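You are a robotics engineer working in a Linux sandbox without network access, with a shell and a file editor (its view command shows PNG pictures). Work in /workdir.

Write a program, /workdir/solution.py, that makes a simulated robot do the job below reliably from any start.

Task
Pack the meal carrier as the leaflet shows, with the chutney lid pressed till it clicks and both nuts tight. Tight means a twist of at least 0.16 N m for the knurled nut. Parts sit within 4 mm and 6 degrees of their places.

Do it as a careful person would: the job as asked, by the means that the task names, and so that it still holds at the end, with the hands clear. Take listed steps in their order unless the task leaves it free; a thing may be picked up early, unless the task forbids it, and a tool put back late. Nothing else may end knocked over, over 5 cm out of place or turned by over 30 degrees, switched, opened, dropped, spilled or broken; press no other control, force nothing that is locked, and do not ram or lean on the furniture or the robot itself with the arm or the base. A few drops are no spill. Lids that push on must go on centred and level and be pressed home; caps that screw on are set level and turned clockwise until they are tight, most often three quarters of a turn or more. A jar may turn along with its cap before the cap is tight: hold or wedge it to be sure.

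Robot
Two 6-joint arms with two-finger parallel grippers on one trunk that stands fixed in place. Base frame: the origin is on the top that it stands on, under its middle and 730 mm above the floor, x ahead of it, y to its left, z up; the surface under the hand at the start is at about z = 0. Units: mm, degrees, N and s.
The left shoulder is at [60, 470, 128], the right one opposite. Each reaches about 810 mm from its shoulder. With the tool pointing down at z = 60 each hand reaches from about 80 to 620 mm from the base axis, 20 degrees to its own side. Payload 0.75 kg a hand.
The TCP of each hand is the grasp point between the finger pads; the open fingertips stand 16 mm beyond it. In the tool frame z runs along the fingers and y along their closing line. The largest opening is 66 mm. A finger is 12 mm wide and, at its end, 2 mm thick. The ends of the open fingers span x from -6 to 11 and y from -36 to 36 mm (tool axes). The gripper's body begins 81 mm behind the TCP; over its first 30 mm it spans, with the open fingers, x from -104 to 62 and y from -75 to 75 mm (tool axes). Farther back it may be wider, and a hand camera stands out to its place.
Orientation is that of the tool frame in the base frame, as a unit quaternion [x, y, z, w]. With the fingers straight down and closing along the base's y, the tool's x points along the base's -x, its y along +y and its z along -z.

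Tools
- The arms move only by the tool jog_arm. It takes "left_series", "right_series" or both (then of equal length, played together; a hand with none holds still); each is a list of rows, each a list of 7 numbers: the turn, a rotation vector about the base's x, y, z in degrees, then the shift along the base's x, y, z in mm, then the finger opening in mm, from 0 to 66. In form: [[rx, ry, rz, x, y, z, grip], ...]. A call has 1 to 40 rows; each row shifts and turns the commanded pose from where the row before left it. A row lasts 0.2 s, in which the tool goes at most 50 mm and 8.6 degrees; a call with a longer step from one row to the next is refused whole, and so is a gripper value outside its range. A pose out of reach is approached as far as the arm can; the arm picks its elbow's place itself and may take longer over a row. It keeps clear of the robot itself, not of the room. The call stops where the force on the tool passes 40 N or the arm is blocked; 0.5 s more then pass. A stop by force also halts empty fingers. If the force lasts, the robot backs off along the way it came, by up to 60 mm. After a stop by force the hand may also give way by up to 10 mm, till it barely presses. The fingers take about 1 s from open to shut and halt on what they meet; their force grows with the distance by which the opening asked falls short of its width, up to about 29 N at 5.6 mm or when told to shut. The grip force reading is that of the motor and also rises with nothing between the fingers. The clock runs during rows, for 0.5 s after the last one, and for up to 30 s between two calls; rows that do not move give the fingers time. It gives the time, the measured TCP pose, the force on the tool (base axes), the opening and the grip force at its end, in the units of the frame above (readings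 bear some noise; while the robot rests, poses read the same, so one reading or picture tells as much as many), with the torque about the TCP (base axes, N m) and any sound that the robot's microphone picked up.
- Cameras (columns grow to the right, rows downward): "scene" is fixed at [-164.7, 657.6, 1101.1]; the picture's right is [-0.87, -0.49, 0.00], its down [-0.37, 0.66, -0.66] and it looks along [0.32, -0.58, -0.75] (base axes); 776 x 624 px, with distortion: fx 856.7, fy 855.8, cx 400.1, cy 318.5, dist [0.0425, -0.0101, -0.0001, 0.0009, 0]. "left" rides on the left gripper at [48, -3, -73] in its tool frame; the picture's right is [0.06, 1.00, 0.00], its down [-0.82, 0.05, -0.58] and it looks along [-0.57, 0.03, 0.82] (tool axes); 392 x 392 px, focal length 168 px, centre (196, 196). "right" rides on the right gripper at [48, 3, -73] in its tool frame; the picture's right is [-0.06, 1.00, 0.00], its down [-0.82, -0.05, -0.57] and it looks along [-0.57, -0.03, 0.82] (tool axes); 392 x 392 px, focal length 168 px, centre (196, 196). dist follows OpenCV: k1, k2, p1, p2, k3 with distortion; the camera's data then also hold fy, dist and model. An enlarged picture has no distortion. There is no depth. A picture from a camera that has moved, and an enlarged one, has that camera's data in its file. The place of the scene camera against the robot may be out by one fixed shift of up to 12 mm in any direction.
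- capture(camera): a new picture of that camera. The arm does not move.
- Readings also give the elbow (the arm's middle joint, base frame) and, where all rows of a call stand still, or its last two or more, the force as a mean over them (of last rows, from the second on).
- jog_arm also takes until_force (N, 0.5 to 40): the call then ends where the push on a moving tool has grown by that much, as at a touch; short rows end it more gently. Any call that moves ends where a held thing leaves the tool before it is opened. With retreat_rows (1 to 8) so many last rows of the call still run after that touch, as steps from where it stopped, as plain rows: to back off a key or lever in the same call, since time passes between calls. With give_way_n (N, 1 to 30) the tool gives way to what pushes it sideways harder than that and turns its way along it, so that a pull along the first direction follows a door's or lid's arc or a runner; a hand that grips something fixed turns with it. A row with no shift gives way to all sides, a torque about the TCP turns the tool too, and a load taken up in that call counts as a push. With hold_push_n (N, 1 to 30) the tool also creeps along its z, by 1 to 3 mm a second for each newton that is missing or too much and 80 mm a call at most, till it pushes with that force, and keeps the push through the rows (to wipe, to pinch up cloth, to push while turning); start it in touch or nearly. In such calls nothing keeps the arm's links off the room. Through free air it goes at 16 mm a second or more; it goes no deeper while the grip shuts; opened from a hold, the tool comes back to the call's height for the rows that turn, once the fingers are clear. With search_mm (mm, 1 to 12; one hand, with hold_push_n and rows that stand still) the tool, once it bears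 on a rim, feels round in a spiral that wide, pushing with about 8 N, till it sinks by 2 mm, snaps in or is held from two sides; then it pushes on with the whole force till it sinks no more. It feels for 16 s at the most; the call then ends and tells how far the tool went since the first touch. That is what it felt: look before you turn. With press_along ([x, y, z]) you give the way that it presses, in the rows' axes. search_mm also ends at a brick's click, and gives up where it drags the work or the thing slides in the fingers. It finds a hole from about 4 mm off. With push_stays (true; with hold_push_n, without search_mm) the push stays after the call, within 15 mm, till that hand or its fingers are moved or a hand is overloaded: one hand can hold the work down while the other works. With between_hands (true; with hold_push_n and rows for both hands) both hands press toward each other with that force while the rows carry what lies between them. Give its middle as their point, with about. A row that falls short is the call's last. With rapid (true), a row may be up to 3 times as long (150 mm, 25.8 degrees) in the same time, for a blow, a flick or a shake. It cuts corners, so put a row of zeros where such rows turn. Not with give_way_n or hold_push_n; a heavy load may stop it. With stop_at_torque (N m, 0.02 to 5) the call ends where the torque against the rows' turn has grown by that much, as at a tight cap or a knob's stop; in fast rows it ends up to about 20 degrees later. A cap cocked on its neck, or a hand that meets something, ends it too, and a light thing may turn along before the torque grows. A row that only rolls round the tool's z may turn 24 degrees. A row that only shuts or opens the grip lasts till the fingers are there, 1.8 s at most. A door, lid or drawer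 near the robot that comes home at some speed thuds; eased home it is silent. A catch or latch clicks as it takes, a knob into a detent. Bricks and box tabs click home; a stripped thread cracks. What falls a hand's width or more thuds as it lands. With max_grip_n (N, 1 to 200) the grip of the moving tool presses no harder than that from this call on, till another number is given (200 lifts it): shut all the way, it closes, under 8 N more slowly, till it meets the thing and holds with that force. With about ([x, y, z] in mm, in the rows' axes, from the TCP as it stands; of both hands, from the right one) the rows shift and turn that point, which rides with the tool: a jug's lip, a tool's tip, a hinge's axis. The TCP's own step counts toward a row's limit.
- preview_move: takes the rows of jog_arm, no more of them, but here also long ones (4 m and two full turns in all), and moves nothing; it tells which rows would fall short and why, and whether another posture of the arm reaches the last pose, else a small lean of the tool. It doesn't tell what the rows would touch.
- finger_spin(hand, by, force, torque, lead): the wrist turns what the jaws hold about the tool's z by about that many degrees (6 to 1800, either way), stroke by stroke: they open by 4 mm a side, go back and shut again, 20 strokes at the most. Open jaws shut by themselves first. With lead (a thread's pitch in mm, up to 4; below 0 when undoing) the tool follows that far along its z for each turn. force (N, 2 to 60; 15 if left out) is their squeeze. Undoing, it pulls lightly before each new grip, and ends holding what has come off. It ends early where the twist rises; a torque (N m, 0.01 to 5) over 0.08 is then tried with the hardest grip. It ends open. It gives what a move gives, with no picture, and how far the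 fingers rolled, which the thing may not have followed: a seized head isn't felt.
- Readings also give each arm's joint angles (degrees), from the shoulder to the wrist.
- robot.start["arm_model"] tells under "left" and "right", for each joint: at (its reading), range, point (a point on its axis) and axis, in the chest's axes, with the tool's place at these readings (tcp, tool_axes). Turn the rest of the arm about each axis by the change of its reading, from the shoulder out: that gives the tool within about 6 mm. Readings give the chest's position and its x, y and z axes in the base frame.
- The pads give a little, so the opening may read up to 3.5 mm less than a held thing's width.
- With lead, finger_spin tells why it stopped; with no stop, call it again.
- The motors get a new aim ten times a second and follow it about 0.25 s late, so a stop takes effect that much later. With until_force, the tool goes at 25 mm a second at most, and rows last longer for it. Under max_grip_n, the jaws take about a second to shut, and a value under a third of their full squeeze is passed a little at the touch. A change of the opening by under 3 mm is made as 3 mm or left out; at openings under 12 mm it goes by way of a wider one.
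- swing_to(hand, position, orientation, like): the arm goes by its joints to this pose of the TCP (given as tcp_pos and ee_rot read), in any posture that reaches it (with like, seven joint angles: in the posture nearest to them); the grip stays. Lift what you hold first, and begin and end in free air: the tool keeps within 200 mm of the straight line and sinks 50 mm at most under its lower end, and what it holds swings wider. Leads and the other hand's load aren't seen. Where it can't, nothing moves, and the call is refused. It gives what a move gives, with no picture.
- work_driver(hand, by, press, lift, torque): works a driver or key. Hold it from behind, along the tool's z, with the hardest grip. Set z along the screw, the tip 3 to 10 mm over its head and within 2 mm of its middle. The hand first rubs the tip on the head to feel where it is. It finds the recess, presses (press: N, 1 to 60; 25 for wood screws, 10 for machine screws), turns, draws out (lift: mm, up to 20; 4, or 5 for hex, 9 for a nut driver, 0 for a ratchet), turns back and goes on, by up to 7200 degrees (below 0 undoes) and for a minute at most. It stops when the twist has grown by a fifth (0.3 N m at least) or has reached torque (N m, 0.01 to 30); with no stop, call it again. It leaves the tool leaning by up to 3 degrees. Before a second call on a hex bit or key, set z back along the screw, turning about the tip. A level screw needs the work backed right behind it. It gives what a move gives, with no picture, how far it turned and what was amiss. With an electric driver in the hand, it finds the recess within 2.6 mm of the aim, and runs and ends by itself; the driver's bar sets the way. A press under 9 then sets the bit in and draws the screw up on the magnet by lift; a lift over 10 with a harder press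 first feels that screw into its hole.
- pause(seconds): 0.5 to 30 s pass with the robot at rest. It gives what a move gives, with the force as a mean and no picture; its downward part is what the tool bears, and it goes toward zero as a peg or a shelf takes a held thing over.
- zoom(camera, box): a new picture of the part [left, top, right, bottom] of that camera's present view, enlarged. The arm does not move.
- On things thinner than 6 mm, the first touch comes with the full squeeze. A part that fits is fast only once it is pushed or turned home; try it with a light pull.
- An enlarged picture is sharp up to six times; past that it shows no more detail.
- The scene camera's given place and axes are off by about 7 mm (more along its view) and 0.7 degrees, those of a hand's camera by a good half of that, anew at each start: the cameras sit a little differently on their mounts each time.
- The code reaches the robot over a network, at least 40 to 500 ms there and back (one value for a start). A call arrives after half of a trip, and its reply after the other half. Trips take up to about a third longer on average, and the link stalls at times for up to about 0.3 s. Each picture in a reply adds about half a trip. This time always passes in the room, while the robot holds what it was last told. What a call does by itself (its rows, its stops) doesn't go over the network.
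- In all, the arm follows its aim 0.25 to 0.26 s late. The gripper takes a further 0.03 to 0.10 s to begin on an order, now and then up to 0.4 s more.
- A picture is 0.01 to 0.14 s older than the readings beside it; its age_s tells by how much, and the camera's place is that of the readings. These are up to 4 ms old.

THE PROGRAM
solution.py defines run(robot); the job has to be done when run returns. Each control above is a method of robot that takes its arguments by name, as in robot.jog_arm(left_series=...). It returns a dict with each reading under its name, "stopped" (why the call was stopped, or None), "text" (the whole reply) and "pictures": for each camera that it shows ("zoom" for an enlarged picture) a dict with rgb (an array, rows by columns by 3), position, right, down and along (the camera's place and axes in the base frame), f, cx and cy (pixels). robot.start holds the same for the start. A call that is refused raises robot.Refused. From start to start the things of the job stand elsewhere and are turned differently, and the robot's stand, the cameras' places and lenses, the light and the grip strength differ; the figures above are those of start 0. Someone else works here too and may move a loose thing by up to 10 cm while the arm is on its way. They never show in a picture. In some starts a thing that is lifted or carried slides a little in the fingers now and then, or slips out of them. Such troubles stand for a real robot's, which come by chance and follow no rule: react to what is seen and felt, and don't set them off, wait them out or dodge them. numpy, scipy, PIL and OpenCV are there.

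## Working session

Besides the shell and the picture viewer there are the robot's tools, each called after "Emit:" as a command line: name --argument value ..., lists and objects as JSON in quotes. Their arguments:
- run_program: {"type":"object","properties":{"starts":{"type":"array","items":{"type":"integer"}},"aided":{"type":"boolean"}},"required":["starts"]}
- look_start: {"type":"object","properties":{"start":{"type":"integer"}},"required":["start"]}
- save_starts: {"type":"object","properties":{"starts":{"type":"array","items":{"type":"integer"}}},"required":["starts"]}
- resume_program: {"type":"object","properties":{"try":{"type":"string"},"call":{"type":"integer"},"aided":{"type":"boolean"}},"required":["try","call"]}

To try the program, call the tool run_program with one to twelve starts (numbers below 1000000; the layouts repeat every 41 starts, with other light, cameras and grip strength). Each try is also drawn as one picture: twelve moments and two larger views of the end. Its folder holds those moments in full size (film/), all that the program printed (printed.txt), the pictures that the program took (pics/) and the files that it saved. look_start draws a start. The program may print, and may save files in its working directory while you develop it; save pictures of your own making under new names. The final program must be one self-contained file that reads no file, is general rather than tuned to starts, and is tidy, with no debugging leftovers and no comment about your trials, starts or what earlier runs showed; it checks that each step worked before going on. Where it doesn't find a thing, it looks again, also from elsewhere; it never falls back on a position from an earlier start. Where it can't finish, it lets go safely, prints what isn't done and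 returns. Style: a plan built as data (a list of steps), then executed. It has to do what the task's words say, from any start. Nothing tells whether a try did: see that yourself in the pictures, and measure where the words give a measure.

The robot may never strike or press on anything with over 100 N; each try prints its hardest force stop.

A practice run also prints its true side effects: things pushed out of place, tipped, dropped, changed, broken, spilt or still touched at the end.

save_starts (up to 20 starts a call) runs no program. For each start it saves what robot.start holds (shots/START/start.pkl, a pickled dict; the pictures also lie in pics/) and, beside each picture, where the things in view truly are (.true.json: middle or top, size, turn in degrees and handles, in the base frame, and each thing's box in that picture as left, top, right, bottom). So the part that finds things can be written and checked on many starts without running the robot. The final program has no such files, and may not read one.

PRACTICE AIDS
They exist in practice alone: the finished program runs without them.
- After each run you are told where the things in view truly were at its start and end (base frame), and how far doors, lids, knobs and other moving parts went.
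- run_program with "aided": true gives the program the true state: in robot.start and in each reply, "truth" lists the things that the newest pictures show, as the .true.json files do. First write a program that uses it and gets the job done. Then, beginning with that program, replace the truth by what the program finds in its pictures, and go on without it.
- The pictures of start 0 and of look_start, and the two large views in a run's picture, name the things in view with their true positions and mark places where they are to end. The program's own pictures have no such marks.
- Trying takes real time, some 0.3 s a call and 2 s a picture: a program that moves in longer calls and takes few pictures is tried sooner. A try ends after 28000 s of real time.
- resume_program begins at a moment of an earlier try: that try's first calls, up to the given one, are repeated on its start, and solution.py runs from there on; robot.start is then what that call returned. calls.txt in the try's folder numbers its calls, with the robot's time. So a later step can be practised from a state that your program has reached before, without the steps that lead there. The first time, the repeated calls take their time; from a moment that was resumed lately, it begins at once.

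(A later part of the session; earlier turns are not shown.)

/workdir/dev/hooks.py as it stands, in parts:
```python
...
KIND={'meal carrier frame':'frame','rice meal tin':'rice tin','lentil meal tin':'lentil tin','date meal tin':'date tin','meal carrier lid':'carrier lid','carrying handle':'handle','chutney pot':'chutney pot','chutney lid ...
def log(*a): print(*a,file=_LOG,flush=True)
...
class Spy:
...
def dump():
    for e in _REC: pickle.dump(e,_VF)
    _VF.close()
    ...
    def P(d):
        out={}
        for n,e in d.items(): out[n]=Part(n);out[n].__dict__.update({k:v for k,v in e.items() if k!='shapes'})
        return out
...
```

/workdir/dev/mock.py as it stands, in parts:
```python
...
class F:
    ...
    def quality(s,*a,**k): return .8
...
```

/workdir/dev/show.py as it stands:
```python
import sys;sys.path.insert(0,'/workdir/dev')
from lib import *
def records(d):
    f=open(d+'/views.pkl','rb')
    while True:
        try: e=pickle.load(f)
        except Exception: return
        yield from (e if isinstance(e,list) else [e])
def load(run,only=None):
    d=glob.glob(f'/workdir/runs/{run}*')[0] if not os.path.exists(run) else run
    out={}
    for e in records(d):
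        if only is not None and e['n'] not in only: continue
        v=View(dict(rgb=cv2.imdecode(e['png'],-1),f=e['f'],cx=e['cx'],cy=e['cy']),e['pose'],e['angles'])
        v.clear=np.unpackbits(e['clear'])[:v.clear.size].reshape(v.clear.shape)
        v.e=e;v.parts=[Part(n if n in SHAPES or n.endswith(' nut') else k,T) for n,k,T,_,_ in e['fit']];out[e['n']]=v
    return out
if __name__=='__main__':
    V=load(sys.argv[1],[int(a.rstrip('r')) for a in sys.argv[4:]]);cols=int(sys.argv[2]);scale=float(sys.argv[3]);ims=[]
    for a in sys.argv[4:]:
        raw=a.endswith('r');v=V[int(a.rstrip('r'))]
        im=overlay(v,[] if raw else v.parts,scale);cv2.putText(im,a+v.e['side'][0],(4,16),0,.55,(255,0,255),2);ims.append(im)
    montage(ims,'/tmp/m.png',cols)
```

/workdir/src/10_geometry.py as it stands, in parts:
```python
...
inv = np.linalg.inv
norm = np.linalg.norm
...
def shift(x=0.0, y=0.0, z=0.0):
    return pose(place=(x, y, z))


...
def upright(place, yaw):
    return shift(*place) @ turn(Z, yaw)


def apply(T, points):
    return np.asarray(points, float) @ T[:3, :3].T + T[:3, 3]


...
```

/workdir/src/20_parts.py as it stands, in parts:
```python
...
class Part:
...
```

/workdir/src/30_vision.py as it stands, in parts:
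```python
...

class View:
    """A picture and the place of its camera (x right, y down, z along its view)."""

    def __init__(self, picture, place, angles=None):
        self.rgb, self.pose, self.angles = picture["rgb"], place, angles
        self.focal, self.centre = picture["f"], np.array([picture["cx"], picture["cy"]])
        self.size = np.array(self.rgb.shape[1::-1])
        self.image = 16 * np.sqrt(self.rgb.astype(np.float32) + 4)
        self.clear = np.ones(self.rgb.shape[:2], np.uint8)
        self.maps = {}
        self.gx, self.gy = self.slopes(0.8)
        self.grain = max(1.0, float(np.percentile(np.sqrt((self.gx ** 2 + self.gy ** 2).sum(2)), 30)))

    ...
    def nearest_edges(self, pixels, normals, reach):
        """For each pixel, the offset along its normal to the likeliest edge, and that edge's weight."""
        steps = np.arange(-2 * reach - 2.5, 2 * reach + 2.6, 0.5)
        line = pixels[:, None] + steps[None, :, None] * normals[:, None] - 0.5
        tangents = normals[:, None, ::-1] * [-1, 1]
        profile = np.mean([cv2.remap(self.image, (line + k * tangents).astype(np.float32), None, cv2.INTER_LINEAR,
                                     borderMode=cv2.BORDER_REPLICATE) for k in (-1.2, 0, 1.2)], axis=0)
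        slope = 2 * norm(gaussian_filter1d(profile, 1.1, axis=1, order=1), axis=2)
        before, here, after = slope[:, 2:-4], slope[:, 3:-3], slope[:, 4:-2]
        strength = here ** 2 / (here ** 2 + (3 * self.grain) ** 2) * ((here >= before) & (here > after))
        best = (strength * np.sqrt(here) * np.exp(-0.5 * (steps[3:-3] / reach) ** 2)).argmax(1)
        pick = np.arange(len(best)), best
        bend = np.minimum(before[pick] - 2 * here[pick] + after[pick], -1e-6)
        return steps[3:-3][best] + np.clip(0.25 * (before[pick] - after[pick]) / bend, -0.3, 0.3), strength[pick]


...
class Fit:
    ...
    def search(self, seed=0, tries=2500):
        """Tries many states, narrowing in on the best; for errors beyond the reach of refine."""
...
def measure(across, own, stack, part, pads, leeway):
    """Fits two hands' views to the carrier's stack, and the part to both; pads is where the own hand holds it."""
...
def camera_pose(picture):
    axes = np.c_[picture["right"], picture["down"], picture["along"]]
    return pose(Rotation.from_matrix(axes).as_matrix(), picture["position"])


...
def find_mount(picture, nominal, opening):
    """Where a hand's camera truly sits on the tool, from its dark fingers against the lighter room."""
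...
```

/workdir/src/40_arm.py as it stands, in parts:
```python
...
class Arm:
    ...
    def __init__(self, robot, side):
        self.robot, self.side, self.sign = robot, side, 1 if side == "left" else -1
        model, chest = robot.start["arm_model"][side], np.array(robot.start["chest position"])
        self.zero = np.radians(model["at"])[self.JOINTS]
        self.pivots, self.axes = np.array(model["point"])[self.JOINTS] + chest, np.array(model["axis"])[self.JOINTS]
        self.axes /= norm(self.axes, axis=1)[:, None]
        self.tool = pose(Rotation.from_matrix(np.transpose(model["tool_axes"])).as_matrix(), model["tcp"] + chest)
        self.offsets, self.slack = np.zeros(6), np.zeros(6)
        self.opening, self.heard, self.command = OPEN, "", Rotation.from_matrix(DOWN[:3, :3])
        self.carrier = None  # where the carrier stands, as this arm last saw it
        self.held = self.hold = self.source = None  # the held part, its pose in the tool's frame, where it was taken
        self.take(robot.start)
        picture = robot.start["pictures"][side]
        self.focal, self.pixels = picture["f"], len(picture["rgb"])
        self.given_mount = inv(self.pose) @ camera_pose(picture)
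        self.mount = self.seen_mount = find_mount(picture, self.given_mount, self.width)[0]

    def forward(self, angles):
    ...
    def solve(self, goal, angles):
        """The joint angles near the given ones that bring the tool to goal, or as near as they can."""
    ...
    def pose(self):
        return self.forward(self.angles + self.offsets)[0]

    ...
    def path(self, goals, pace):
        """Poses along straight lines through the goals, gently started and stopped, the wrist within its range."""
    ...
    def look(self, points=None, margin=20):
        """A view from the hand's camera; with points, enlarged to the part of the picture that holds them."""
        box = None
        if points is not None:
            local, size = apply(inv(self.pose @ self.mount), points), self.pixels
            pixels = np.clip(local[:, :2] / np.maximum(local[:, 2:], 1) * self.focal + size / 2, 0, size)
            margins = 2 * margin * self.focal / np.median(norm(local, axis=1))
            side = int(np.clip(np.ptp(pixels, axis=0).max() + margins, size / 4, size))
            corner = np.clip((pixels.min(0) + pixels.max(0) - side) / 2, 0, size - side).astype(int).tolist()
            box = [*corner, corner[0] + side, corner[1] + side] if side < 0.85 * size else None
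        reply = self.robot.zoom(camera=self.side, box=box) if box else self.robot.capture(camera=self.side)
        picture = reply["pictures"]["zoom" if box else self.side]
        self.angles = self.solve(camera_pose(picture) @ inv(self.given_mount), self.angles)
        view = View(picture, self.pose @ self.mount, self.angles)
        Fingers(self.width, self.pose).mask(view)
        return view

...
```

```bash
cd /workdir; awk '/^=== STEP/{s=$3} s==9' runs/017_start2/log.txt | grep -n 'zoom\|capture\|watch\|l rot' | sed -n 4,24p | cut -c1-330;  python - <<'E'
import pickle,numpy as np
np.set_printoptions(precision=2,suppress=True)
st=pickle.load(open('/workdir/runs/017_start2/states.pkl','rb'))
for i in (4,5,6,7,8,9,10):
    print(i,{n:(p['pose'][:3,3].round(1).tolist(),np.degrees(p['pose'][:2,2]).round(1).tolist()) for n,p in st[i]['packed'].items() if n!='frame'})
    for s,a in st[i]['arms'].items(): print('   ',s,a['carrier'][:3,3],np.degrees(a['carrier'][:2,2]),np.degrees(a['offsets']))
E
```

```text
19: #384 zoom left [109, 9, 281, 181] 
20: #385 capture right 
21:watch carrier lid [ -0.7  -8.  176.9] tilt [-1.2 -1.4] yaw 179.2 | l:frame=0.62/446 l:ricetin=0.72/195 l:lentiltin=0.80/228 l:datetin=0.78/412 l:chutneypo=0.43/43 l:chutneyli=0.58/70 l:carrierli=0.74/359 r:frame=0.35/30 r:datetin=0.20/5 r:carrierli=0.91/398
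23:      l rot [ 0.1 -0.1  0.1] mm [-0.2 -0.3 -0.4] r rot [1.  0.1 0.8] mm [ 1.4 -4.  -1.5] slip rot [0.2 0.3 0.2] mm [ 0.1  0.9 -0.1]
27: #388 zoom left [108, 9, 279, 180] 
28: #389 capture right 
29:watch carrier lid [  0.5  -0.6 173.1] tilt [-0.1 -0. ] yaw -179.7 | l:frame=0.63/455 l:ricetin=0.73/196 l:lentiltin=0.81/231 l:datetin=0.75/418 l:chutneypo=0.76/45 l:chutneyli=0.64/79 l:carrierli=0.71/352 r:frame=0.28/7 r:datetin=0.40/5 r:carrierli=0.92/397
31:      l rot [-0.1 -0.  -0. ] mm [ 0.   0.2 -0. ] r rot [-0.1  0.1 -0.2] mm [-0.3 -0.1 -0.5] slip rot [ 0. -0. -0.] mm [ 0. -0. -0.]
37: #394 zoom left [107, 8, 279, 180] 
38: #395 capture right 
39:watch carrier lid [  0.9  -1.  174.2] tilt [-1.1  0.5] yaw -179.9 | l:frame=0.64/454 l:ricetin=0.73/191 l:lentiltin=0.77/231 l:datetin=0.77/421 l:chutneypo=0.75/44 l:chutneyli=0.67/79 l:carrierli=0.71/342 r:frame=0.26/6 r:carrierli=0.90/397
41:      l rot [-0.1 -0.   0.1] mm [ 0.2 -0.2 -0.2] r rot [ 0.1 -0.1  0.2] mm [0.2 0.5 0. ] slip rot [0. 0. 0.] mm [-0. -0. -0.]
49: #402 zoom left [107, 8, 279, 180] 
50: #403 capture right 
51:watch carrier lid [  0.8  -1.6 174.6] tilt [-2.  1.] yaw 180.0 | l:frame=0.64/450 l:ricetin=0.71/190 l:lentiltin=0.79/231 l:datetin=0.75/422 l:chutneypo=0.78/44 l:chutneyli=0.68/79 l:carrierli=0.66/331 r:frame=0.34/8 r:datetin=0.71/5 r:carrierli=0.89/397
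53:      l rot [-0.  0.  0.] mm [ 0.1  0.1 -0.1] r rot [-0.1 -0.1 -0.1] mm [ 0.6 -1.2 -0.4] slip rot [0. 0. 0.] mm [-0. -0. -0.]
59: #408 zoom left [108, 8, 280, 180] 
60: #409 capture right 
61:watch carrier lid [  0.3  -0.5 174.4] tilt [0.4 0.5] yaw -179.8 | l:frame=0.64/455 l:ricetin=0.72/191 l:lentiltin=0.80/231 l:datetin=0.77/421 l:chutneypo=0.75/44 l:chutneyli=0.68/79 l:carrierli=0.68/343 r:frame=0.33/7 r:datetin=0.20/5 r:carrierli=0.90/396
63:      l rot [ 0. -0. -0.] mm [-0.2 -0.1  0.1] r rot [ 0.   0.2 -0.1] mm [-0.8  0.4  0.5] slip rot [-0.1 -0.  -0. ] mm [0. 0. 0.]
65: #411 zoom left [110, 8, 279, 177] 
4 {'rice tin': ([0.8, -0.3, 4.9], [-0.1, -0.0])}
    left [228.15 -43.34   2.14] [-0.16 -0.09] [ 0.   -0.37 -0.77  1.24 -0.25  5.82]
    right [224.9  -36.49   1.53] [-0.1  -0.31] [ 0.    0.22 -0.51  0.85  0.15  0.85]
5 {'rice tin': ([0.7, -0.2, 4.9], [-0.1, -0.0]), 'lentil tin': ([-1.1, 0.1, 46.6], [-0.1, 0.0])}
    left [228.05 -43.65   1.94] [-0.15 -0.21] [ 0.   -0.37 -0.77  1.24 -0.25  5.82]
    right [225.51 -36.8    1.9 ] [-0.12 -0.05] [ 0.    0.22 -0.51  0.85  0.15  0.85]
6 {'rice tin': ([0.8, -0.3, 4.9], [-0.1, -0.0]), 'lentil tin': ([-1.0, -0.0, 46.6], [-0.1, 0.0]), 'date tin': ([-0.2, 0.0, 88.3], [-0.1, -0.1])}
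    left [228.31 -43.57   1.78] [-0.25 -0.49] [ 0.   -0.37 -0.77  1.24 -0.25  5.82]
    right [225.34 -36.79   1.53] [-0.16 -0.07] [ 0.    0.22 -0.51  0.85  0.15  0.85]
7 {'rice tin': ([0.8, -0.3, 4.9], [-0.1, -0.0]), 'lentil tin': ([-1.0, -0.0, 46.6], [-0.1, 0.0]), 'date tin': ([-0.1, 0.3, 88.3], [-0.1, -0.1]), 'chutney pot': ([1.0, 1.0, 92.4], [-0.3, 0.1])}
    left [228.3  -43.64   2.23] [-0.16 -0.51] [ 0.   -0.37 -0.77  1.24 -0.25  5.82]
    right [225.22 -36.89   1.7 ] [-0.17 -0.12] [ 0.    0.22 -0.51  0.85  0.15  0.85]
8 {'rice tin': ([0.8, -0.3, 4.9], [-0.1, -0.0]), 'lentil tin': ([-1.0, -0.0, 46.6], [-0.1, 0.0]), 'date tin': ([-0.1, 0.3, 88.3], [-0.1, -0.1]), 'chutney pot': ([-1.0, -0.2, 92.4], [-0.3, 0.1]), 'chutney lid': ([-1.3, 0.8, 114.9], [0.2, 1.2])}
    left [228.1  -43.56   1.93] [-0.16 -0.49] [ 0.   -0.37 -0.77  1.24 -0.25  5.82]
    right [225.23 -36.84   1.77] [-0.15 -0.13] [ 0.    0.22 -0.51  0.85  0.15  0.85]
9 {'rice tin': ([0.6, -0.3, 4.9], [-0.1, -0.0]), 'lentil tin': ([-1.1, -0.1, 46.6], [-0.1, 0.0]), 'date tin': ([-0.3, 0.4, 88.3], [-0.1, -0.1]), 'chutney pot': ([-1.0, -0.0, 92.4], [-0.3, 0.1]), 'chutney lid': ([-1.0, 0.5, 114.0], [0.1, 0.5])}
    left [228.02 -43.51   1.95] [-0.15 -0.42] [ 0.   -0.37 -0.77  1.24 -0.25  5.82]
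    right [225.54 -36.93   2.08] [-0.17  0.  ] [ 0.    0.22 -0.51  0.85  0.15  0.85]
10 {'rice tin': ([0.4, -0.3, 4.9], [-0.1, -0.0]), 'lentil tin': ([-1.0, 0.0, 46.6], [-0.1, 0.0]), 'date tin': ([1.7, 1.1, 88.3], [-0.1, -0.1]), 'chutney pot': ([0.3, 1.4, 92.4], [-0.3, 0.1]), 'chutney lid': ([-1.1, 0.3, 114.0], [0.1, 0.5]), 'carrier lid': ([0.1, 1.5, 130.3], [-0.1, 0.4])}
    left [226.87 -43.85   2.65] [0.   0.07] [ 0.   -0.37 -0.77  1.24 -0.25  5.82]
    right [223.87 -37.65   2.41] [-0.12  0.06] [ 0.    0.22 -0.51  0.85  0.15  0.85]
```

```bash
cd /workdir; python dev/show.py 017_start2 2 2.0 388 388r 389 389r
```

```text
(no output)
```

View /tmp/m.png

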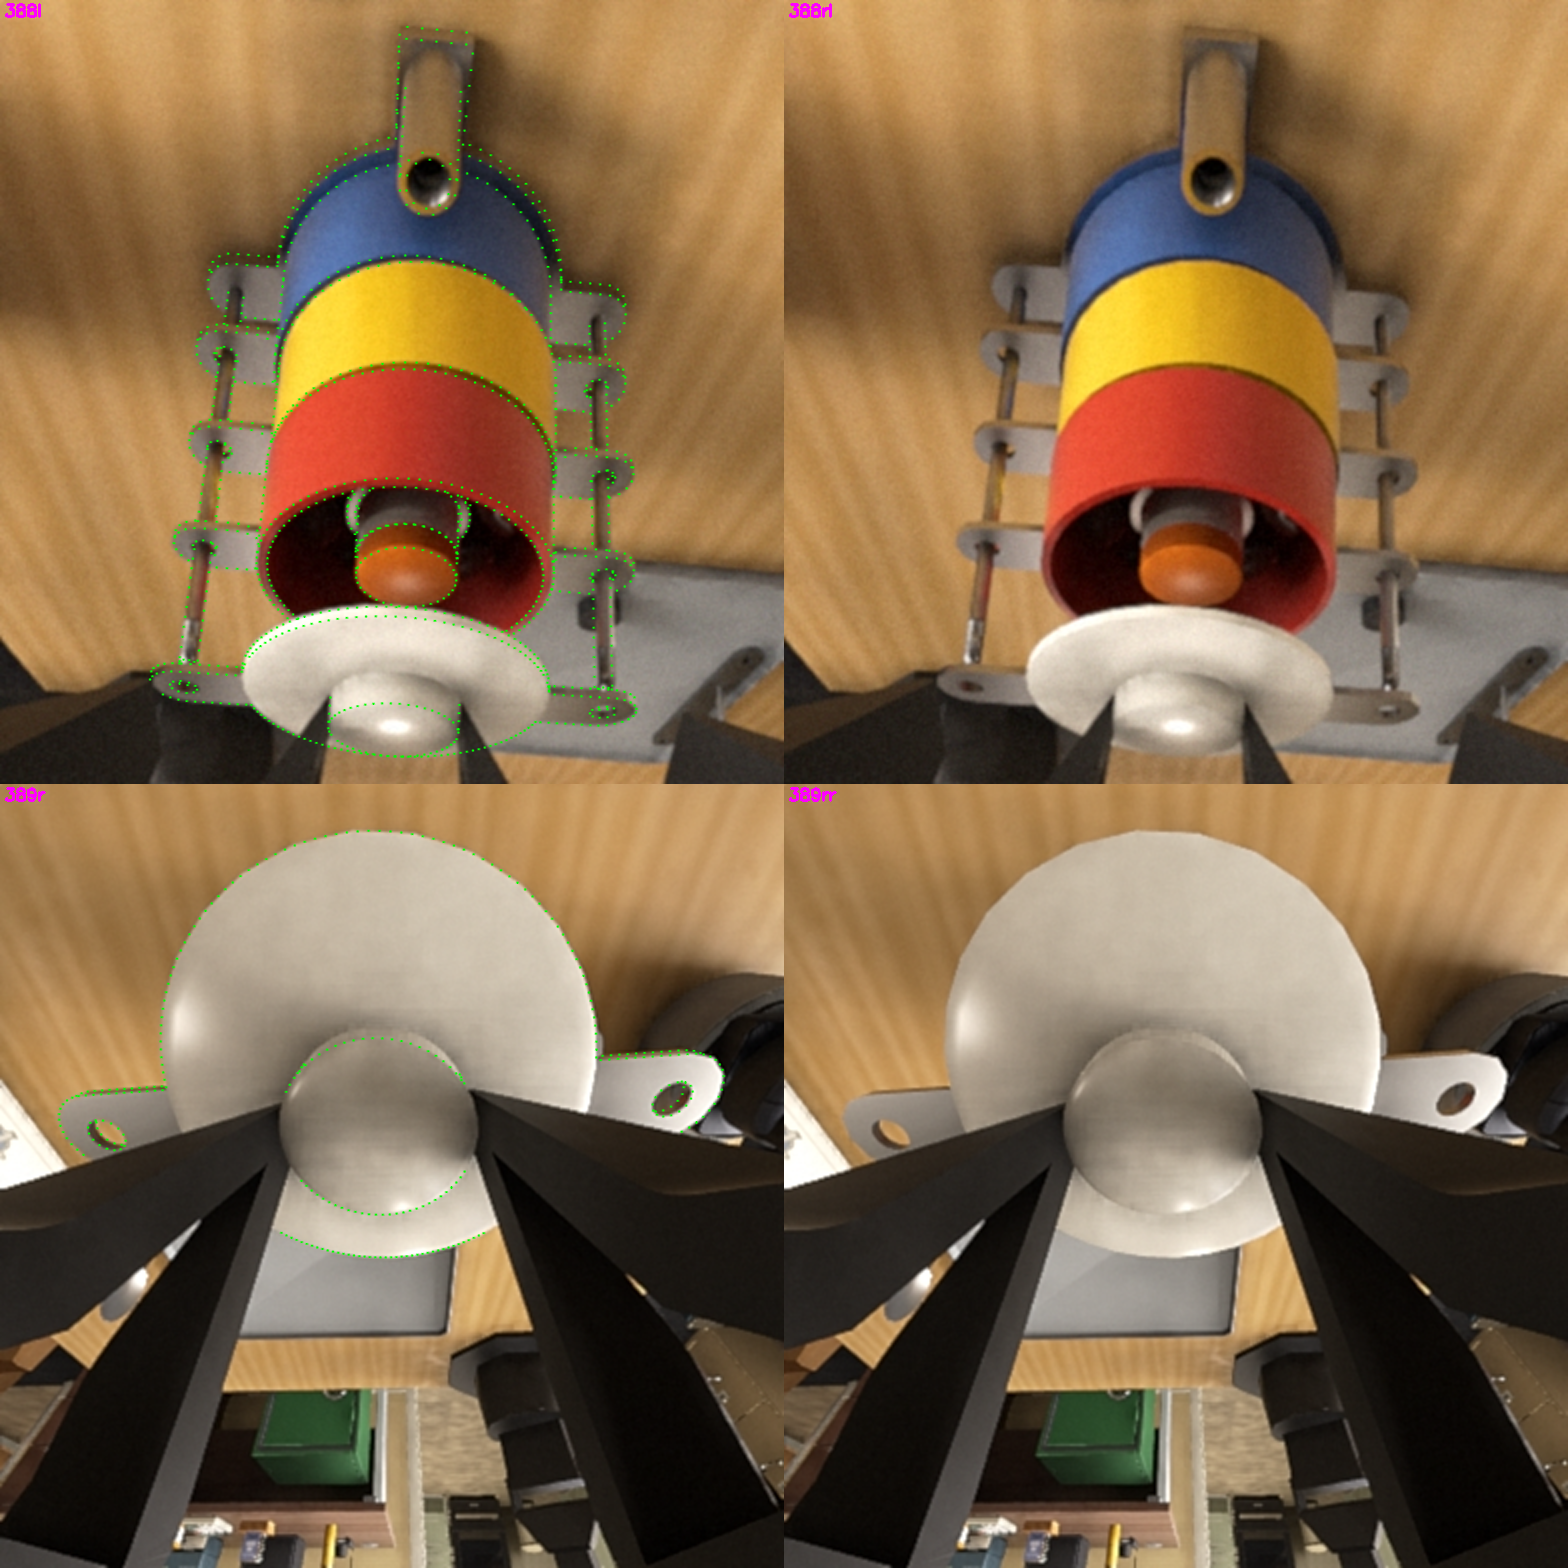

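```bash
cd /workdir; cat /tmp/reg.py; cat > /tmp/bias.py <<'E'
import sys,re,glob,numpy as np
np.set_printoptions(precision=1,suppress=True)
num=lambda s:np.array([float(x) for x in s.split()])
from collections import defaultdict
for d in sorted(glob.glob('/workdir/runs/%s*'%sys.argv[1])):
    L=open(d+'/log.txt').read().split('\n');E=defaultdict(list)
    for a,b in zip(L,L[1:]):
        m=re.match(r'watch (.*?) \[(.*?)\] tilt',a);t=re.match(r'\s+truth \[(.*?)\] tilt (\d+)',b)
        if m and t and int(t[2])<=1:
            e=num(m[2]);q=re.findall(r'([lr]):frame=([\d.]+)',a)
            k=m[1]
            ent={'rice tin':138,'lentil tin':138,'date tin':138,'carrier lid':168,'handle':168,'first nut':168,'second nut':168,'chutney pot':103.5,'chutney lid':119,'spoon':45}[k]
            if ent<e[2]<ent+10: E[k].append(np.r_[e-num(t[1]),float(q[0][1])*10 if q else 0])
    print(d[-11:],' '.join('%s%s'%(k.replace(' ','')[:4]+k[-3:],np.mean(v,0)) for k,v in E.items()).replace('  ',' ').replace('[ ','['))
E
python /tmp/bias.py 017
```

```text
import sys,time;sys.path.insert(0,'/workdir/dev')
from show import *
import re
run=sys.argv[1];L=open(f'/workdir/runs/{run}/log.txt').read().split('\n');P=[]
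for i,l in enumerate(L):
    if l.startswith('watch') and 'truth' in L[i+1]:
        P.append(([int(re.search(r'#(\d+)',L[i-k]).group(1)) for k in(2,1)],l.split('[')[0][6:-1],'slip' in L[i+2],l,L[i+1]))
P=P[::4]
for ns,name,held,l,t in P:
    V=load('runs/'+run,ns);a,b=V[ns[0]],V[ns[1]];part=[p for p in a.parts if p.name==name][0];st=[p for p in a.parts if p is not part];old=part.pose
    mount=inv(b.e['tool'])@b.e['first'];part.pose=shift(1,-1,.5)@old
    f=measure(a,b,st,part,apply(b.pose@inv(mount),12*Z) if held else None,2);d=difference(part.pose,old)
    print(name,old[:3,3].round(1),'d',np.degrees(d[:3]).round(1),d[3:].round(1),'q %.2f %.2f'%(f.quality(part),f.quality(view=a)))
/017_start1 ricetin[-0.5 -1.8 0.5 9.2] lenttin[-0.3 0.9 0.7 7.2] datetin[0. -1.4 1.1 8.9] chutpot[-0.1 -0.5 -0.3 9. ] chutlid[0.7 -1.6 -0.7 9. ] carrlid[0.1 -2.5 2.6 6.8] handdle[0.3 -0.3 0.4 7.6] seconut[-0.2 -0.8 -0.4 7.1] spoooon[-0.3 0.2 0.7 8.9]
017_start10 ricetin[-0.2 -1.2 0.7 9.1] lenttin[-0.2 1.  0.8 7.7] datetin[-0.1 -1.4 1.5 8.4] chutpot[0.2 0.3 -0.1 8.4] chutlid[0. -0.7 0.3 8.5] carrlid[-0.1 -0.8 1.5 7.7] handdle[0.4 1. 0.5 8.2] firsnut[-0.  1.1 -1.  7.8] seconut[0.8 1.2 -0.4 7.9] spoooon[0.6 -0.1 1.4 8.6]
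017_start11 ricetin[0. -0.9 0.7 9.3] lenttin[0. 0.6 1.4 8.6] datetin[-0.1 -0.6 1.4 9.2] chutpot[0. -0.5 -0.1 9.3] chutlid[-0. -0.1 -0.2 9.4] carrlid[0. -0.8 1.6 8.7]
017_start12 ricetin[-0.3 0.5 2.1 8.9] lenttin[0.4 0.9 1. 8.9] datetin[0. -0.2 1.6 8.5] chutpot[0.2 0. 0. 8.1] chutlid[0.7 -0.2 0.  8.1] carrlid[0.1 -0.1 1.8 8.5] handdle[1. 0.7 0.1 9.2] firsnut[0.3 0.7 -0.8 9. ] seconut[0.5 -0.4 0.5 8.8] spoooon[-0.5 -0.8 1.  8.5]
/017_start2 ricetin[0. -1.  0.9 9.3] lenttin[0.4 1.1 1.3 7. ] datetin[-0.8 -1.1 0.5 8.4] chutpot[-0.8 -0.2 0.3 8.2] chutlid[-0.7 -1.1 -0.4 8.5] carrlid[-0.7 -2.5 2.6 6.4] handdle[0.3 0.5 -0.4 7.2] firsnut[0.3 -0.6 -0.7 7. ] seconut[0.  0.3 -0.5 6.7] spoooon[0.3 0.4 1.5 8.3]
/017_start4 ricetin[-0.1 -1.2 0.8 9.1] lenttin[-0.6 0.9 0.5 8.2] datetin[-0.2 -1.5 1.1 8.5] chutpot[-0.4 -1.  0.7 8.6] chutlid[-0.3 -1.7 -0.  8.6] carrlid[-1. -1.5 1.9 7.3] handdle[-0.1 0.8 1.1 8.2] firsnut[-0.1 1.  0.  8. ] seconut[0. -0.7 0.1 7.8] spoooon[-1.  1.  1.  8.5]
/017_start5 ricetin[-0.4 -1.1 0.3 9.5] lenttin[-0.7 0.6 0.8 8.8] datetin[-1.1 -0.9 1.2 9.3] chutpot[-0.8 -0.1 -0.1 9.2] chutlid[-0.9 -0.6 -0.4 9.3] carrlid[-0.4 -0.5 1.5 8.9] handdle[-0.5 0.7 -0.2 9. ] firsnut[-0.3 0.2 0.2 8.7] seconut[0.8 0.4 -0.2 8.8] spoooon[-0.7 -0.9 0.8 9.3]
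/017_start7 ricetin[0. -1.3 0.1 9.4] lenttin[-0.2 -0.1 1.9 8. ] datetin[-0.1 -1.8 0.9 8.9] chutpot[-0.4 -0.2 -0.1 9. ] chutlid[-0.5 -0.6 0.  8.9] carrlid[-0.3 -0.6 1.5 7.7] handdle[-0.3 -0.3 0.4 8. ] seconut[0.4 1.7 0.1 7.8] spoooon[-0.9 -0.3 1.6 8.9]
/017_start8 ricetin[-0.5 -1.  0.6 9.3] lenttin[-0.3 0.7 0.8 7.7] datetin[-0.7 -1.7 0.8 8.9] chutpot[-0.6 -0.5 0.  9.1] chutlid[-0.6 -1.5 -0.3 9.1] carrlid[-0.4 -1.2 2.2 7.6] handdle[0.3 -0.4 0.  7.9] firsnut[0.2 1.3 -0.2 7.7] seconut[0.3 0.5 -0.5 7.8] spoooon[-0.8 -0.3 0.7 8.8]
```

```bash
cd /workdir; cat > dev/make_reg.py <<'E'
# collects line-up watches (with truth) into /tmp/regset.pkl
import sys,re;sys.path.insert(0,'/workdir/dev')
from show import *
ENT={'rice tin':138,'lentil tin':138,'date tin':138,'carrier lid':168,'handle':168,'first nut':168,'second nut':168,'chutney pot':103.5,'chutney lid':119,'spoon':45}
out=[]
for d in sorted(glob.glob('/workdir/runs/%s*'%sys.argv[1])):
    L=open(d+'/log.txt').read().split('\n');P=[];cnt={}
    for i,l in enumerate(L):
        m=re.match(r'watch (.*?) \[(.*?)\] tilt',l)
        if m and 'truth' in L[i+1] and 'slip' in L[i+2]:
            z=float(m[2].split()[2]);k=m[1]
            if ENT[k]+2<z<ENT[k]+10 and cnt.get(k,0)<2:
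                cnt[k]=cnt.get(k,0)+1;P.append((k,[int(re.search(r'#(\d+)',L[i-j]).group(1)) for j in(2,1)]))
    need={n for _,ns in P for n in ns};R={e['n']:e for e in records(d) if e['n'] in need}
    out+=[(d.split('/')[-1],k,R[a],R[b]) for k,(a,b) in P]
pickle.dump(out,open('/tmp/regset.pkl','wb'));print(len(out))
E
python dev/make_reg.py 017; cat > dev/reg2.py <<'E'
import sys,re;sys.path.insert(0,'/workdir/dev')
from show import *
from collections import defaultdict
cv2.setNumThreads(1)
def mk(e):
    v=View(dict(rgb=cv2.imdecode(e['png'],-1),f=e['f'],cx=e['cx'],cy=e['cy']),e['pose'],e['angles'])
    v.clear=np.unpackbits(e['clear'])[:v.clear.size].reshape(v.clear.shape);v.e=e;return v
HT={'rice tin':42,'lentil tin':42,'date tin':42,'carrier lid':15,'handle':47,'nut':15,'chutney pot':26,'chutney lid':14.1,'spoon':127}
def regress(kinds=None,verbose=False):
    E=defaultdict(list)
    for run,name,ea,eb in pickle.load(open('/tmp/regset.pkl','rb')):
        if kinds and not any(k in name for k in kinds): continue
        a,b=mk(ea),mk(eb);parts=[Part(n,T) for n,k,T,_,_ in ea['fit']]
        part=[p for p in parts if p.name==name][0];st=[p for p in parts if p is not part]
        mount=inv(eb['tool'])@eb['first']
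        for v in (a,b):
            pass
        Fs=[t for t in eb['truth'] if t['name']=='meal carrier frame']
        if not Fs: continue
        F=upright([*Fs[0]['centre'][:2],0],Fs[0]['yaw'])@shift(y=13.6)
        ts=[apply(inv(F),t['centre']) for t in eb['truth'] if KIND.get(t['name'])==part.kind]
        if not ts: continue
        t=min(ts,key=lambda t:norm(t[:2]-part.pose[:2,3]))
        f=measure(a,b,st,part,apply(b.pose@inv(mount),12*Z),2)
        e=apply(part.pose,HT[part.kind]/2*Z)-t
        E[name].append(np.r_[e,f.quality(view=a),f.quality(part,a),f.quality(part,b)])
        if verbose: print(run,name,E[name][-1])
    for k,v in E.items(): v=np.array(v);print('%-12s'%k,len(v),'mean',v.mean(0),'sd',v[:,:3].std(0),'max',abs(v[:,:2]).max(0))
if __name__=='__main__':
    if len(sys.argv)>1 and os.path.exists(sys.argv[1]): exec(open(sys.argv[1]).read());sys.argv.pop(1)
    regress(sys.argv[1:],len(sys.argv)==2)
E
export OMP_NUM_THREADS=1 OPENBLAS_NUM_THREADS=1; time python dev/reg2.py "carrier lid"
```

```text
146
017_start1 carrier lid [-0.51 -2.57 -0.48  0.73  0.73  0.9 ]
017_start1 carrier lid [-0.3  -2.15 -0.37  0.72  0.72  0.93]
017_start10 carrier lid [-0.05 -0.15 -0.95  0.78  0.81  0.9 ]
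017_start10 carrier lid [-0.3  -1.05 -0.43  0.79  0.79  0.9 ]
017_start11 carrier lid [-0.12 -0.74 -0.65  0.89  0.83  0.93]
017_start11 carrier lid [-0.04 -1.1  -0.11  0.89  0.81  0.92]
017_start12 carrier lid [-0.04  0.19 -0.64  0.9   0.87  0.86]
017_start12 carrier lid [-0.28 -0.54  0.27  0.9   0.88  0.86]
017_start2 carrier lid [-1.   -2.54  0.45  0.71  0.72  0.91]
017_start2 carrier lid [-0.57 -2.45  0.42  0.71  0.7   0.91]
017_start4 carrier lid [-0.84 -1.28  0.08  0.83  0.82  0.85]
017_start4 carrier lid [-1.26 -1.47  0.32  0.83  0.79  0.84]
017_start5 carrier lid [-0.46 -0.17 -0.74  0.91  0.89  0.92]
017_start5 carrier lid [-0.45 -0.26 -0.61  0.92  0.88  0.93]
017_start7 carrier lid [ 0.12 -0.65  0.01  0.81  0.8   0.89]
017_start7 carrier lid [-0.82 -0.92  0.1   0.81  0.81  0.9 ]
017_start8 carrier lid [-0.69 -0.65 -1.37  0.81  0.81  0.91]
017_start8 carrier lid [-0.15 -1.77  0.76  0.81  0.78  0.9 ]
carrier lid  18 mean [-0.43 -1.13 -0.22  0.82  0.8   0.9 ] sd [0.37 0.84 0.55] max [1.26 2.57]
real	0m22.261s
user	0m21.176s
sys	0m1.064s
```

```bash
cd /workdir; export OMP_NUM_THREADS=1 OPENBLAS_NUM_THREADS=1; for g in 1.0 2.0; do cat > /tmp/v$g.py <<E
G=$g
def nearest_edges(self, pixels, normals, reach):
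        steps = np.arange(-2 * reach - 2.5, 2 * reach + 2.6, 0.5)
        line = pixels[:, None] + steps[None, :, None] * normals[:, None] - 0.5
        tangents = normals[:, None, ::-1] * [-1, 1]
        if not hasattr(self,'lin'): self.lin=(np.float32(self.rgb)+4)**G
        profile = np.mean([cv2.remap(self.lin, (line + k * tangents).astype(np.float32), None, cv2.INTER_LINEAR,
                                     borderMode=cv2.BORDER_REPLICATE) for k in (-1.2, 0, 1.2)], axis=0)
        m=profile.mean(1,keepdims=True)
        profile=profile*8/G*m**(0.5/G-1)
        slope = 2 * norm(gaussian_filter1d(profile, 1.1, axis=1, order=1), axis=2)
        before, here, after = slope[:, 2:-4], slope[:, 3:-3], slope[:, 4:-2]
        strength = here ** 2 / (here ** 2 + (3 * self.grain) ** 2) * ((here >= before) & (here > after))
        best = (strength * np.sqrt(here) * np.exp(-0.5 * (steps[3:-3] / reach) ** 2)).argmax(1)
        pick = np.arange(len(best)), best
        bend = np.minimum(before[pick] - 2 * here[pick] + after[pick], -1e-6)
        return steps[3:-3][best] + np.clip(0.25 * (before[pick] - after[pick]) / bend, -0.3, 0.3), strength[pick]
View.nearest_edges=nearest_edges
E
python dev/reg2.py /tmp/v$g.py "carrier lid" > /tmp/o$g.txt & done; wait; cat /tmp/o1.0.txt /tmp/o2.0.txt
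```

```text
017_start1 carrier lid [-0.46 -2.45 -0.53  0.78  0.76  0.9 ]
017_start1 carrier lid [-0.18 -1.82 -0.51  0.77  0.74  0.92]
017_start10 carrier lid [ 0.03  0.04 -0.83  0.83  0.83  0.9 ]
017_start10 carrier lid [-0.32 -0.81 -0.41  0.83  0.79  0.9 ]
017_start11 carrier lid [-0.12 -0.7  -0.66  0.89  0.84  0.92]
017_start11 carrier lid [-0.03 -1.04 -0.15  0.89  0.81  0.92]
017_start12 carrier lid [ 0.02  0.25 -0.67  0.9   0.88  0.86]
017_start12 carrier lid [-0.29 -0.54  0.26  0.9   0.87  0.87]
017_start2 carrier lid [-0.99 -1.46  0.01  0.76  0.74  0.89]
017_start2 carrier lid [-0.46 -1.72  0.05  0.76  0.74  0.91]
017_start4 carrier lid [-0.78 -1.19  0.1   0.83  0.82  0.84]
017_start4 carrier lid [-1.21 -1.35  0.29  0.84  0.8   0.84]
017_start5 carrier lid [-0.46 -0.15 -0.76  0.92  0.89  0.91]
017_start5 carrier lid [-0.43 -0.21 -0.63  0.92  0.88  0.93]
017_start7 carrier lid [ 0.19 -0.52 -0.03  0.83  0.81  0.88]
017_start7 carrier lid [-0.78 -0.83  0.08  0.82  0.82  0.89]
017_start8 carrier lid [-0.7  -0.59 -1.28  0.84  0.82  0.92]
017_start8 carrier lid [-0.15 -1.45  0.72  0.83  0.78  0.89]
carrier lid  18 mean [-0.4  -0.92 -0.28  0.84  0.81  0.89] sd [0.37 0.69 0.49] max [1.21 2.45]
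017_start1 carrier lid [-0.4  -1.85 -0.73  0.82  0.78  0.88]
017_start1 carrier lid [-0.15 -1.04 -0.88  0.82  0.74  0.91]
017_start10 carrier lid [ 0.08  0.27 -0.81  0.86  0.83  0.89]
017_start10 carrier lid [-0.31 -0.41 -0.47  0.85  0.81  0.89]
017_start11 carrier lid [-0.14 -0.64 -0.67  0.89  0.84  0.91]
017_start11 carrier lid [-0.05 -0.96 -0.17  0.89  0.81  0.91]
017_start12 carrier lid [ 0.04  0.24 -0.65  0.9   0.88  0.84]
017_start12 carrier lid [-0.21 -0.12  0.07  0.9   0.87  0.87]
017_start2 carrier lid [-0.95 -0.59 -0.23  0.78  0.74  0.88]
017_start2 carrier lid [-0.38 -0.37 -0.48  0.79  0.74  0.88]
017_start4 carrier lid [-0.7  -0.97  0.09  0.83  0.82  0.82]
017_start4 carrier lid [-1.11 -1.09  0.24  0.85  0.81  0.83]
017_start5 carrier lid [-0.42 -0.05 -0.79  0.91  0.87  0.9 ]
017_start5 carrier lid [-0.42 -0.15 -0.67  0.92  0.88  0.92]
017_start7 carrier lid [ 0.23 -0.31 -0.06  0.83  0.81  0.87]
017_start7 carrier lid [-0.72 -0.6   0.02  0.83  0.81  0.88]
017_start8 carrier lid [-0.71 -0.34 -1.31  0.85  0.82  0.91]
017_start8 carrier lid [-0.23 -1.01  0.6   0.84  0.79  0.88]
carrier lid  18 mean [-0.36 -0.56 -0.38  0.85  0.82  0.88] sd [0.35 0.52 0.47] max [1.11 1.85]
```

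```bash
cd /workdir; export OMP_NUM_THREADS=1 OPENBLAS_NUM_THREADS=1; sed 's/^G=.*/G=2.2/' /tmp/v2.0.py > /tmp/v22.py; (python dev/reg2.py > /tmp/oa.txt &  python dev/reg2.py /tmp/v22.py > /tmp/ob.txt; wait); cat /tmp/oa.txt; echo; cat /tmp/ob.txt
```

```text
rice tin     13 mean [-0.32 -0.94 -0.31  0.87  0.81  0.65] sd [0.33 0.57 0.34] max [0.96 1.7 ]
lentil tin   15 mean [-0.2   0.76  0.43  0.83  0.83  0.75] sd [0.43 0.53 0.43] max [1.15 1.33]
date tin     16 mean [-0.39 -1.07 -0.37  0.85  0.81  0.67] sd [0.44 0.52 0.35] max [1.4  1.92]
chutney pot  16 mean [-0.29 -0.35 -0.15  0.86  0.92  0.9 ] sd [0.34 0.38 0.24] max [0.95 1.26]
chutney lid  16 mean [-0.02 -0.81 -0.93  0.86  0.84  0.75] sd [0.5  0.57 0.45] max [0.95 1.64]
carrier lid  18 mean [-0.43 -1.13 -0.22  0.82  0.8   0.9 ] sd [0.37 0.84 0.55] max [1.26 2.57]
handle       10 mean [ 0.13  0.22 -0.56  0.82  0.87  0.89] sd [0.43 0.49 0.28] max [1.   0.81]
first nut    15 mean [-0.17  0.11 -0.67  0.8   0.51  0.93] sd [0.31 0.75 0.45] max [0.71 1.35]
second nut   12 mean [ 0.36  0.34 -0.49  0.8   0.4   0.88] sd [0.39 0.79 0.41] max [1.12 1.86]
spoon        15 mean [-0.62 -0.07  0.61  0.84  0.6   0.72] sd [0.61 0.43 0.63] max [2.01 0.88]

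rice tin     13 mean [-0.2  -0.45 -0.2   0.88  0.83  0.65] sd [0.33 0.4  0.32] max [0.84 0.98]
lentil tin   15 mean [-0.16  0.12  0.67  0.86  0.86  0.67] sd [0.41 0.46 0.36] max [1.14 1.08]
date tin     16 mean [-0.29 -0.75 -0.04  0.85  0.82  0.63] sd [0.38 0.39 0.31] max [1.28 1.35]
chutney pot  16 mean [-0.28 -0.5  -0.34  0.86  0.84  0.8 ] sd [0.33 0.36 0.25] max [0.94 1.36]
chutney lid  16 mean [-0.07 -0.49 -0.9   0.86  0.88  0.88] sd [0.47 0.45 0.41] max [0.87 1.37]
carrier lid  18 mean [-0.36 -0.47 -0.41  0.85  0.81  0.88] sd [0.35 0.43 0.5 ] max [1.08 1.02]
handle       10 mean [ 0.03  0.09 -0.38  0.84  0.89  0.93] sd [0.38 0.37 0.27] max [0.79 0.68]
first nut    15 mean [-0.23  0.16 -0.45  0.83  0.48  0.92] sd [0.35 0.6  0.32] max [0.67 1.28]
second nut   12 mean [ 0.31  0.31 -0.28  0.83  0.4   0.87] sd [0.41 0.7  0.32] max [1.11 1.79]
spoon        15 mean [-0.44 -0.14  0.36  0.84  0.63  0.72] sd [0.5  0.35 0.38] max [1.25 0.88]
```

```bash
cd /workdir; export OMP_NUM_THREADS=1 OPENBLAS_NUM_THREADS=1; python - <<'E'
s=open('src/30_vision.py').read()
old=s[s.index("        profile = np.mean([cv2.remap(self.image"):s.index("        pick = np.arange(len(best)), best")]
new='''        profile = np.mean([cv2.remap(self.light, (line + k * tangents).astype(np.float32), None, cv2.INTER_LINEAR,
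                                     borderMode=cv2.BORDER_REPLICATE) for k in (-1.2, 0, 1.2)], axis=0)
        change = 32 * SHADE * gaussian_filter1d(profile, 1.1, axis=1, order=1)
        slope = norm(change * profile.mean(1, keepdims=True) ** (SHADE - 1), axis=2)
        contrast = norm(change * profile ** (SHADE - 1), axis=2)[:, 3:-3]
        before, here, after = slope[:, 2:-4], slope[:, 3:-3], slope[:, 4:-2]
        strength = contrast ** 2 / (contrast ** 2 + (3 * self.grain) ** 2) * ((here >= before) & (here > after))
        best = (strength * np.sqrt(contrast) * np.exp(-0.5 * (steps[3:-3] / reach) ** 2)).argmax(1)
'''
s=s.replace(old,new)
s=s.replace('''        self.image = 16 * np.sqrt(self.rgb.astype(np.float32) + 4)
''','''        self.light = (self.rgb.astype(np.float32) + 4) ** 2.2  # in this scale, blur leaves an edge in its place
        self.image = 16 * self.light ** SHADE
''')
s=s.replace('''class View:
''','''SHADE = 0.227  # the power of the light in which edges in the shade count about as much as bright ones


class View:
''',1)
open('src/30_vision.py','w').write(s)
s=open('src/40_arm.py').read()
s=s.replace('''        self.angles = self.solve(camera_pose(picture) @ inv(self.given_mount), self.angles)
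        view = View(picture, self.pose @ self.mount, self.angles)
''','''        view = View(reply["pictures"]["zoom" if box else self.side], self.pose @ self.mount, self.angles)
''').replace('''        picture = reply["pictures"]["zoom" if box else self.side]
''','').replace('''        self.given_mount = inv(self.pose) @ camera_pose(picture)
        self.mount = self.seen_mount = find_mount(picture, self.given_mount, self.width)[0]
''','''        self.mount = self.seen_mount = find_mount(picture, inv(self.pose) @ camera_pose(picture), self.width)[0]
''')
open('src/40_arm.py','w').write(s)
E
grep -n given_mount src/*.py dev/*.py; python dev/reg2.py; cat runs/017_start2/calls.txt | sed -n 386,390p | cut -c1-300
```

```text
rice tin     13 mean [-0.21 -0.42 -0.19  0.88  0.83  0.65] sd [0.34 0.38 0.33] max [0.85 0.98]
lentil tin   15 mean [-0.15  0.18  0.61  0.86  0.86  0.7 ] sd [0.43 0.44 0.37] max [1.12 1.1 ]
date tin     16 mean [-0.3  -0.76 -0.04  0.85  0.82  0.63] sd [0.38 0.4  0.31] max [1.27 1.32]
chutney pot  16 mean [-0.28 -0.5  -0.34  0.86  0.84  0.8 ] sd [0.33 0.36 0.25] max [0.95 1.36]
chutney lid  16 mean [-0.07 -0.51 -0.91  0.86  0.87  0.87] sd [0.48 0.44 0.42] max [0.88 1.37]
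carrier lid  18 mean [-0.36 -0.48 -0.41  0.85  0.81  0.88] sd [0.34 0.43 0.5 ] max [1.08 1.04]
handle       10 mean [ 0.02  0.11 -0.37  0.84  0.89  0.92] sd [0.38 0.37 0.28] max [0.76 0.68]
first nut    15 mean [-0.23  0.16 -0.46  0.83  0.49  0.92] sd [0.33 0.61 0.31] max [0.67 1.29]
second nut   12 mean [ 0.31  0.31 -0.28  0.84  0.4   0.87] sd [0.41 0.69 0.32] max [1.11 1.78]
spoon        15 mean [-0.44 -0.14  0.33  0.85  0.63  0.73] sd [0.5  0.37 0.36] max [1.25 0.87]
386 677.2 s jog_arm
387 678.5 s jog_arm
388 678.8 s zoom
389 679.2 s capture
390 682.0 s jog_arm
```

```bash
cd /workdir; python - <<'E'
s=open('src/30_vision.py').read()
old=s[s.index("        change = 32 * SHADE"):s.index("        pick = np.arange(len(best)), best")]
new='''        scale = 32 * SHADE * profile.mean(1, keepdims=True) ** (SHADE - 1)
        slope = norm(scale * gaussian_filter1d(profile, 1.1, axis=1, order=1), axis=2)
        before, here, after = slope[:, 2:-4], slope[:, 3:-3], slope[:, 4:-2]
        strength = here ** 2 / (here ** 2 + (3 * self.grain) ** 2) * ((here >= before) & (here > after))
        best = (strength * np.sqrt(here) * np.exp(-0.5 * (steps[3:-3] / reach) ** 2)).argmax(1)
'''
open('src/30_vision.py','w').write(s.replace(old,new))
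E
for d in runs/01[2-7]_*; do awk -v d=$d '/^=== STEP/{s=$3" "$4" "$5" "$6" "$7} /left the tool/ && /^ #/{print d, s, $1,$2,$5,$6,$7,$8}' $d/log.txt; done; ls runs | wc -l; ls runs | grep -c '01[2-7]'
```

```text
runs/012_start0 2 set out frame from #29 t=74 26 [248.6, -21.3, 59.1]
runs/014_start0 5 put on date tin #260 t=638 31 [442.6, 228.6, 190.4]
runs/014_start5 5 put on date tin #151 t=350 8 [449.9, 238.8, 83.1]
runs/015_start14 12 screw on second nut #714 t=1280 3 [134.9, -52.9, 175.7]
runs/015_start2 5 put on date tin #148 t=268 8 [452.1, 249.5, 80.7]
runs/015_start3 12 screw on second nut #718 t=1090 3 [148.2, -33.3, 168.5]
runs/015_start6 12 screw on second nut #682 t=1191 3 [115.8, -42.4, 172.2]
runs/017_start1 4 put on lentil tin #103 t=212 29 [291.1, -371.6, 168.0]
runs/017_start10 4 put on lentil tin #106 t=244 8 [283.3, -372.2, 80.9]
runs/017_start11 4 put on lentil tin #104 t=228 8 [297.7, -371.4, 86.6]
runs/017_start11 10 put on handle from #306 t=553 36 [476.5, -350.1, 174.7]
runs/017_start2 9 put on carrier lid #506 t=837 8 [227.9, -42.4, 183.6]
44
28
```

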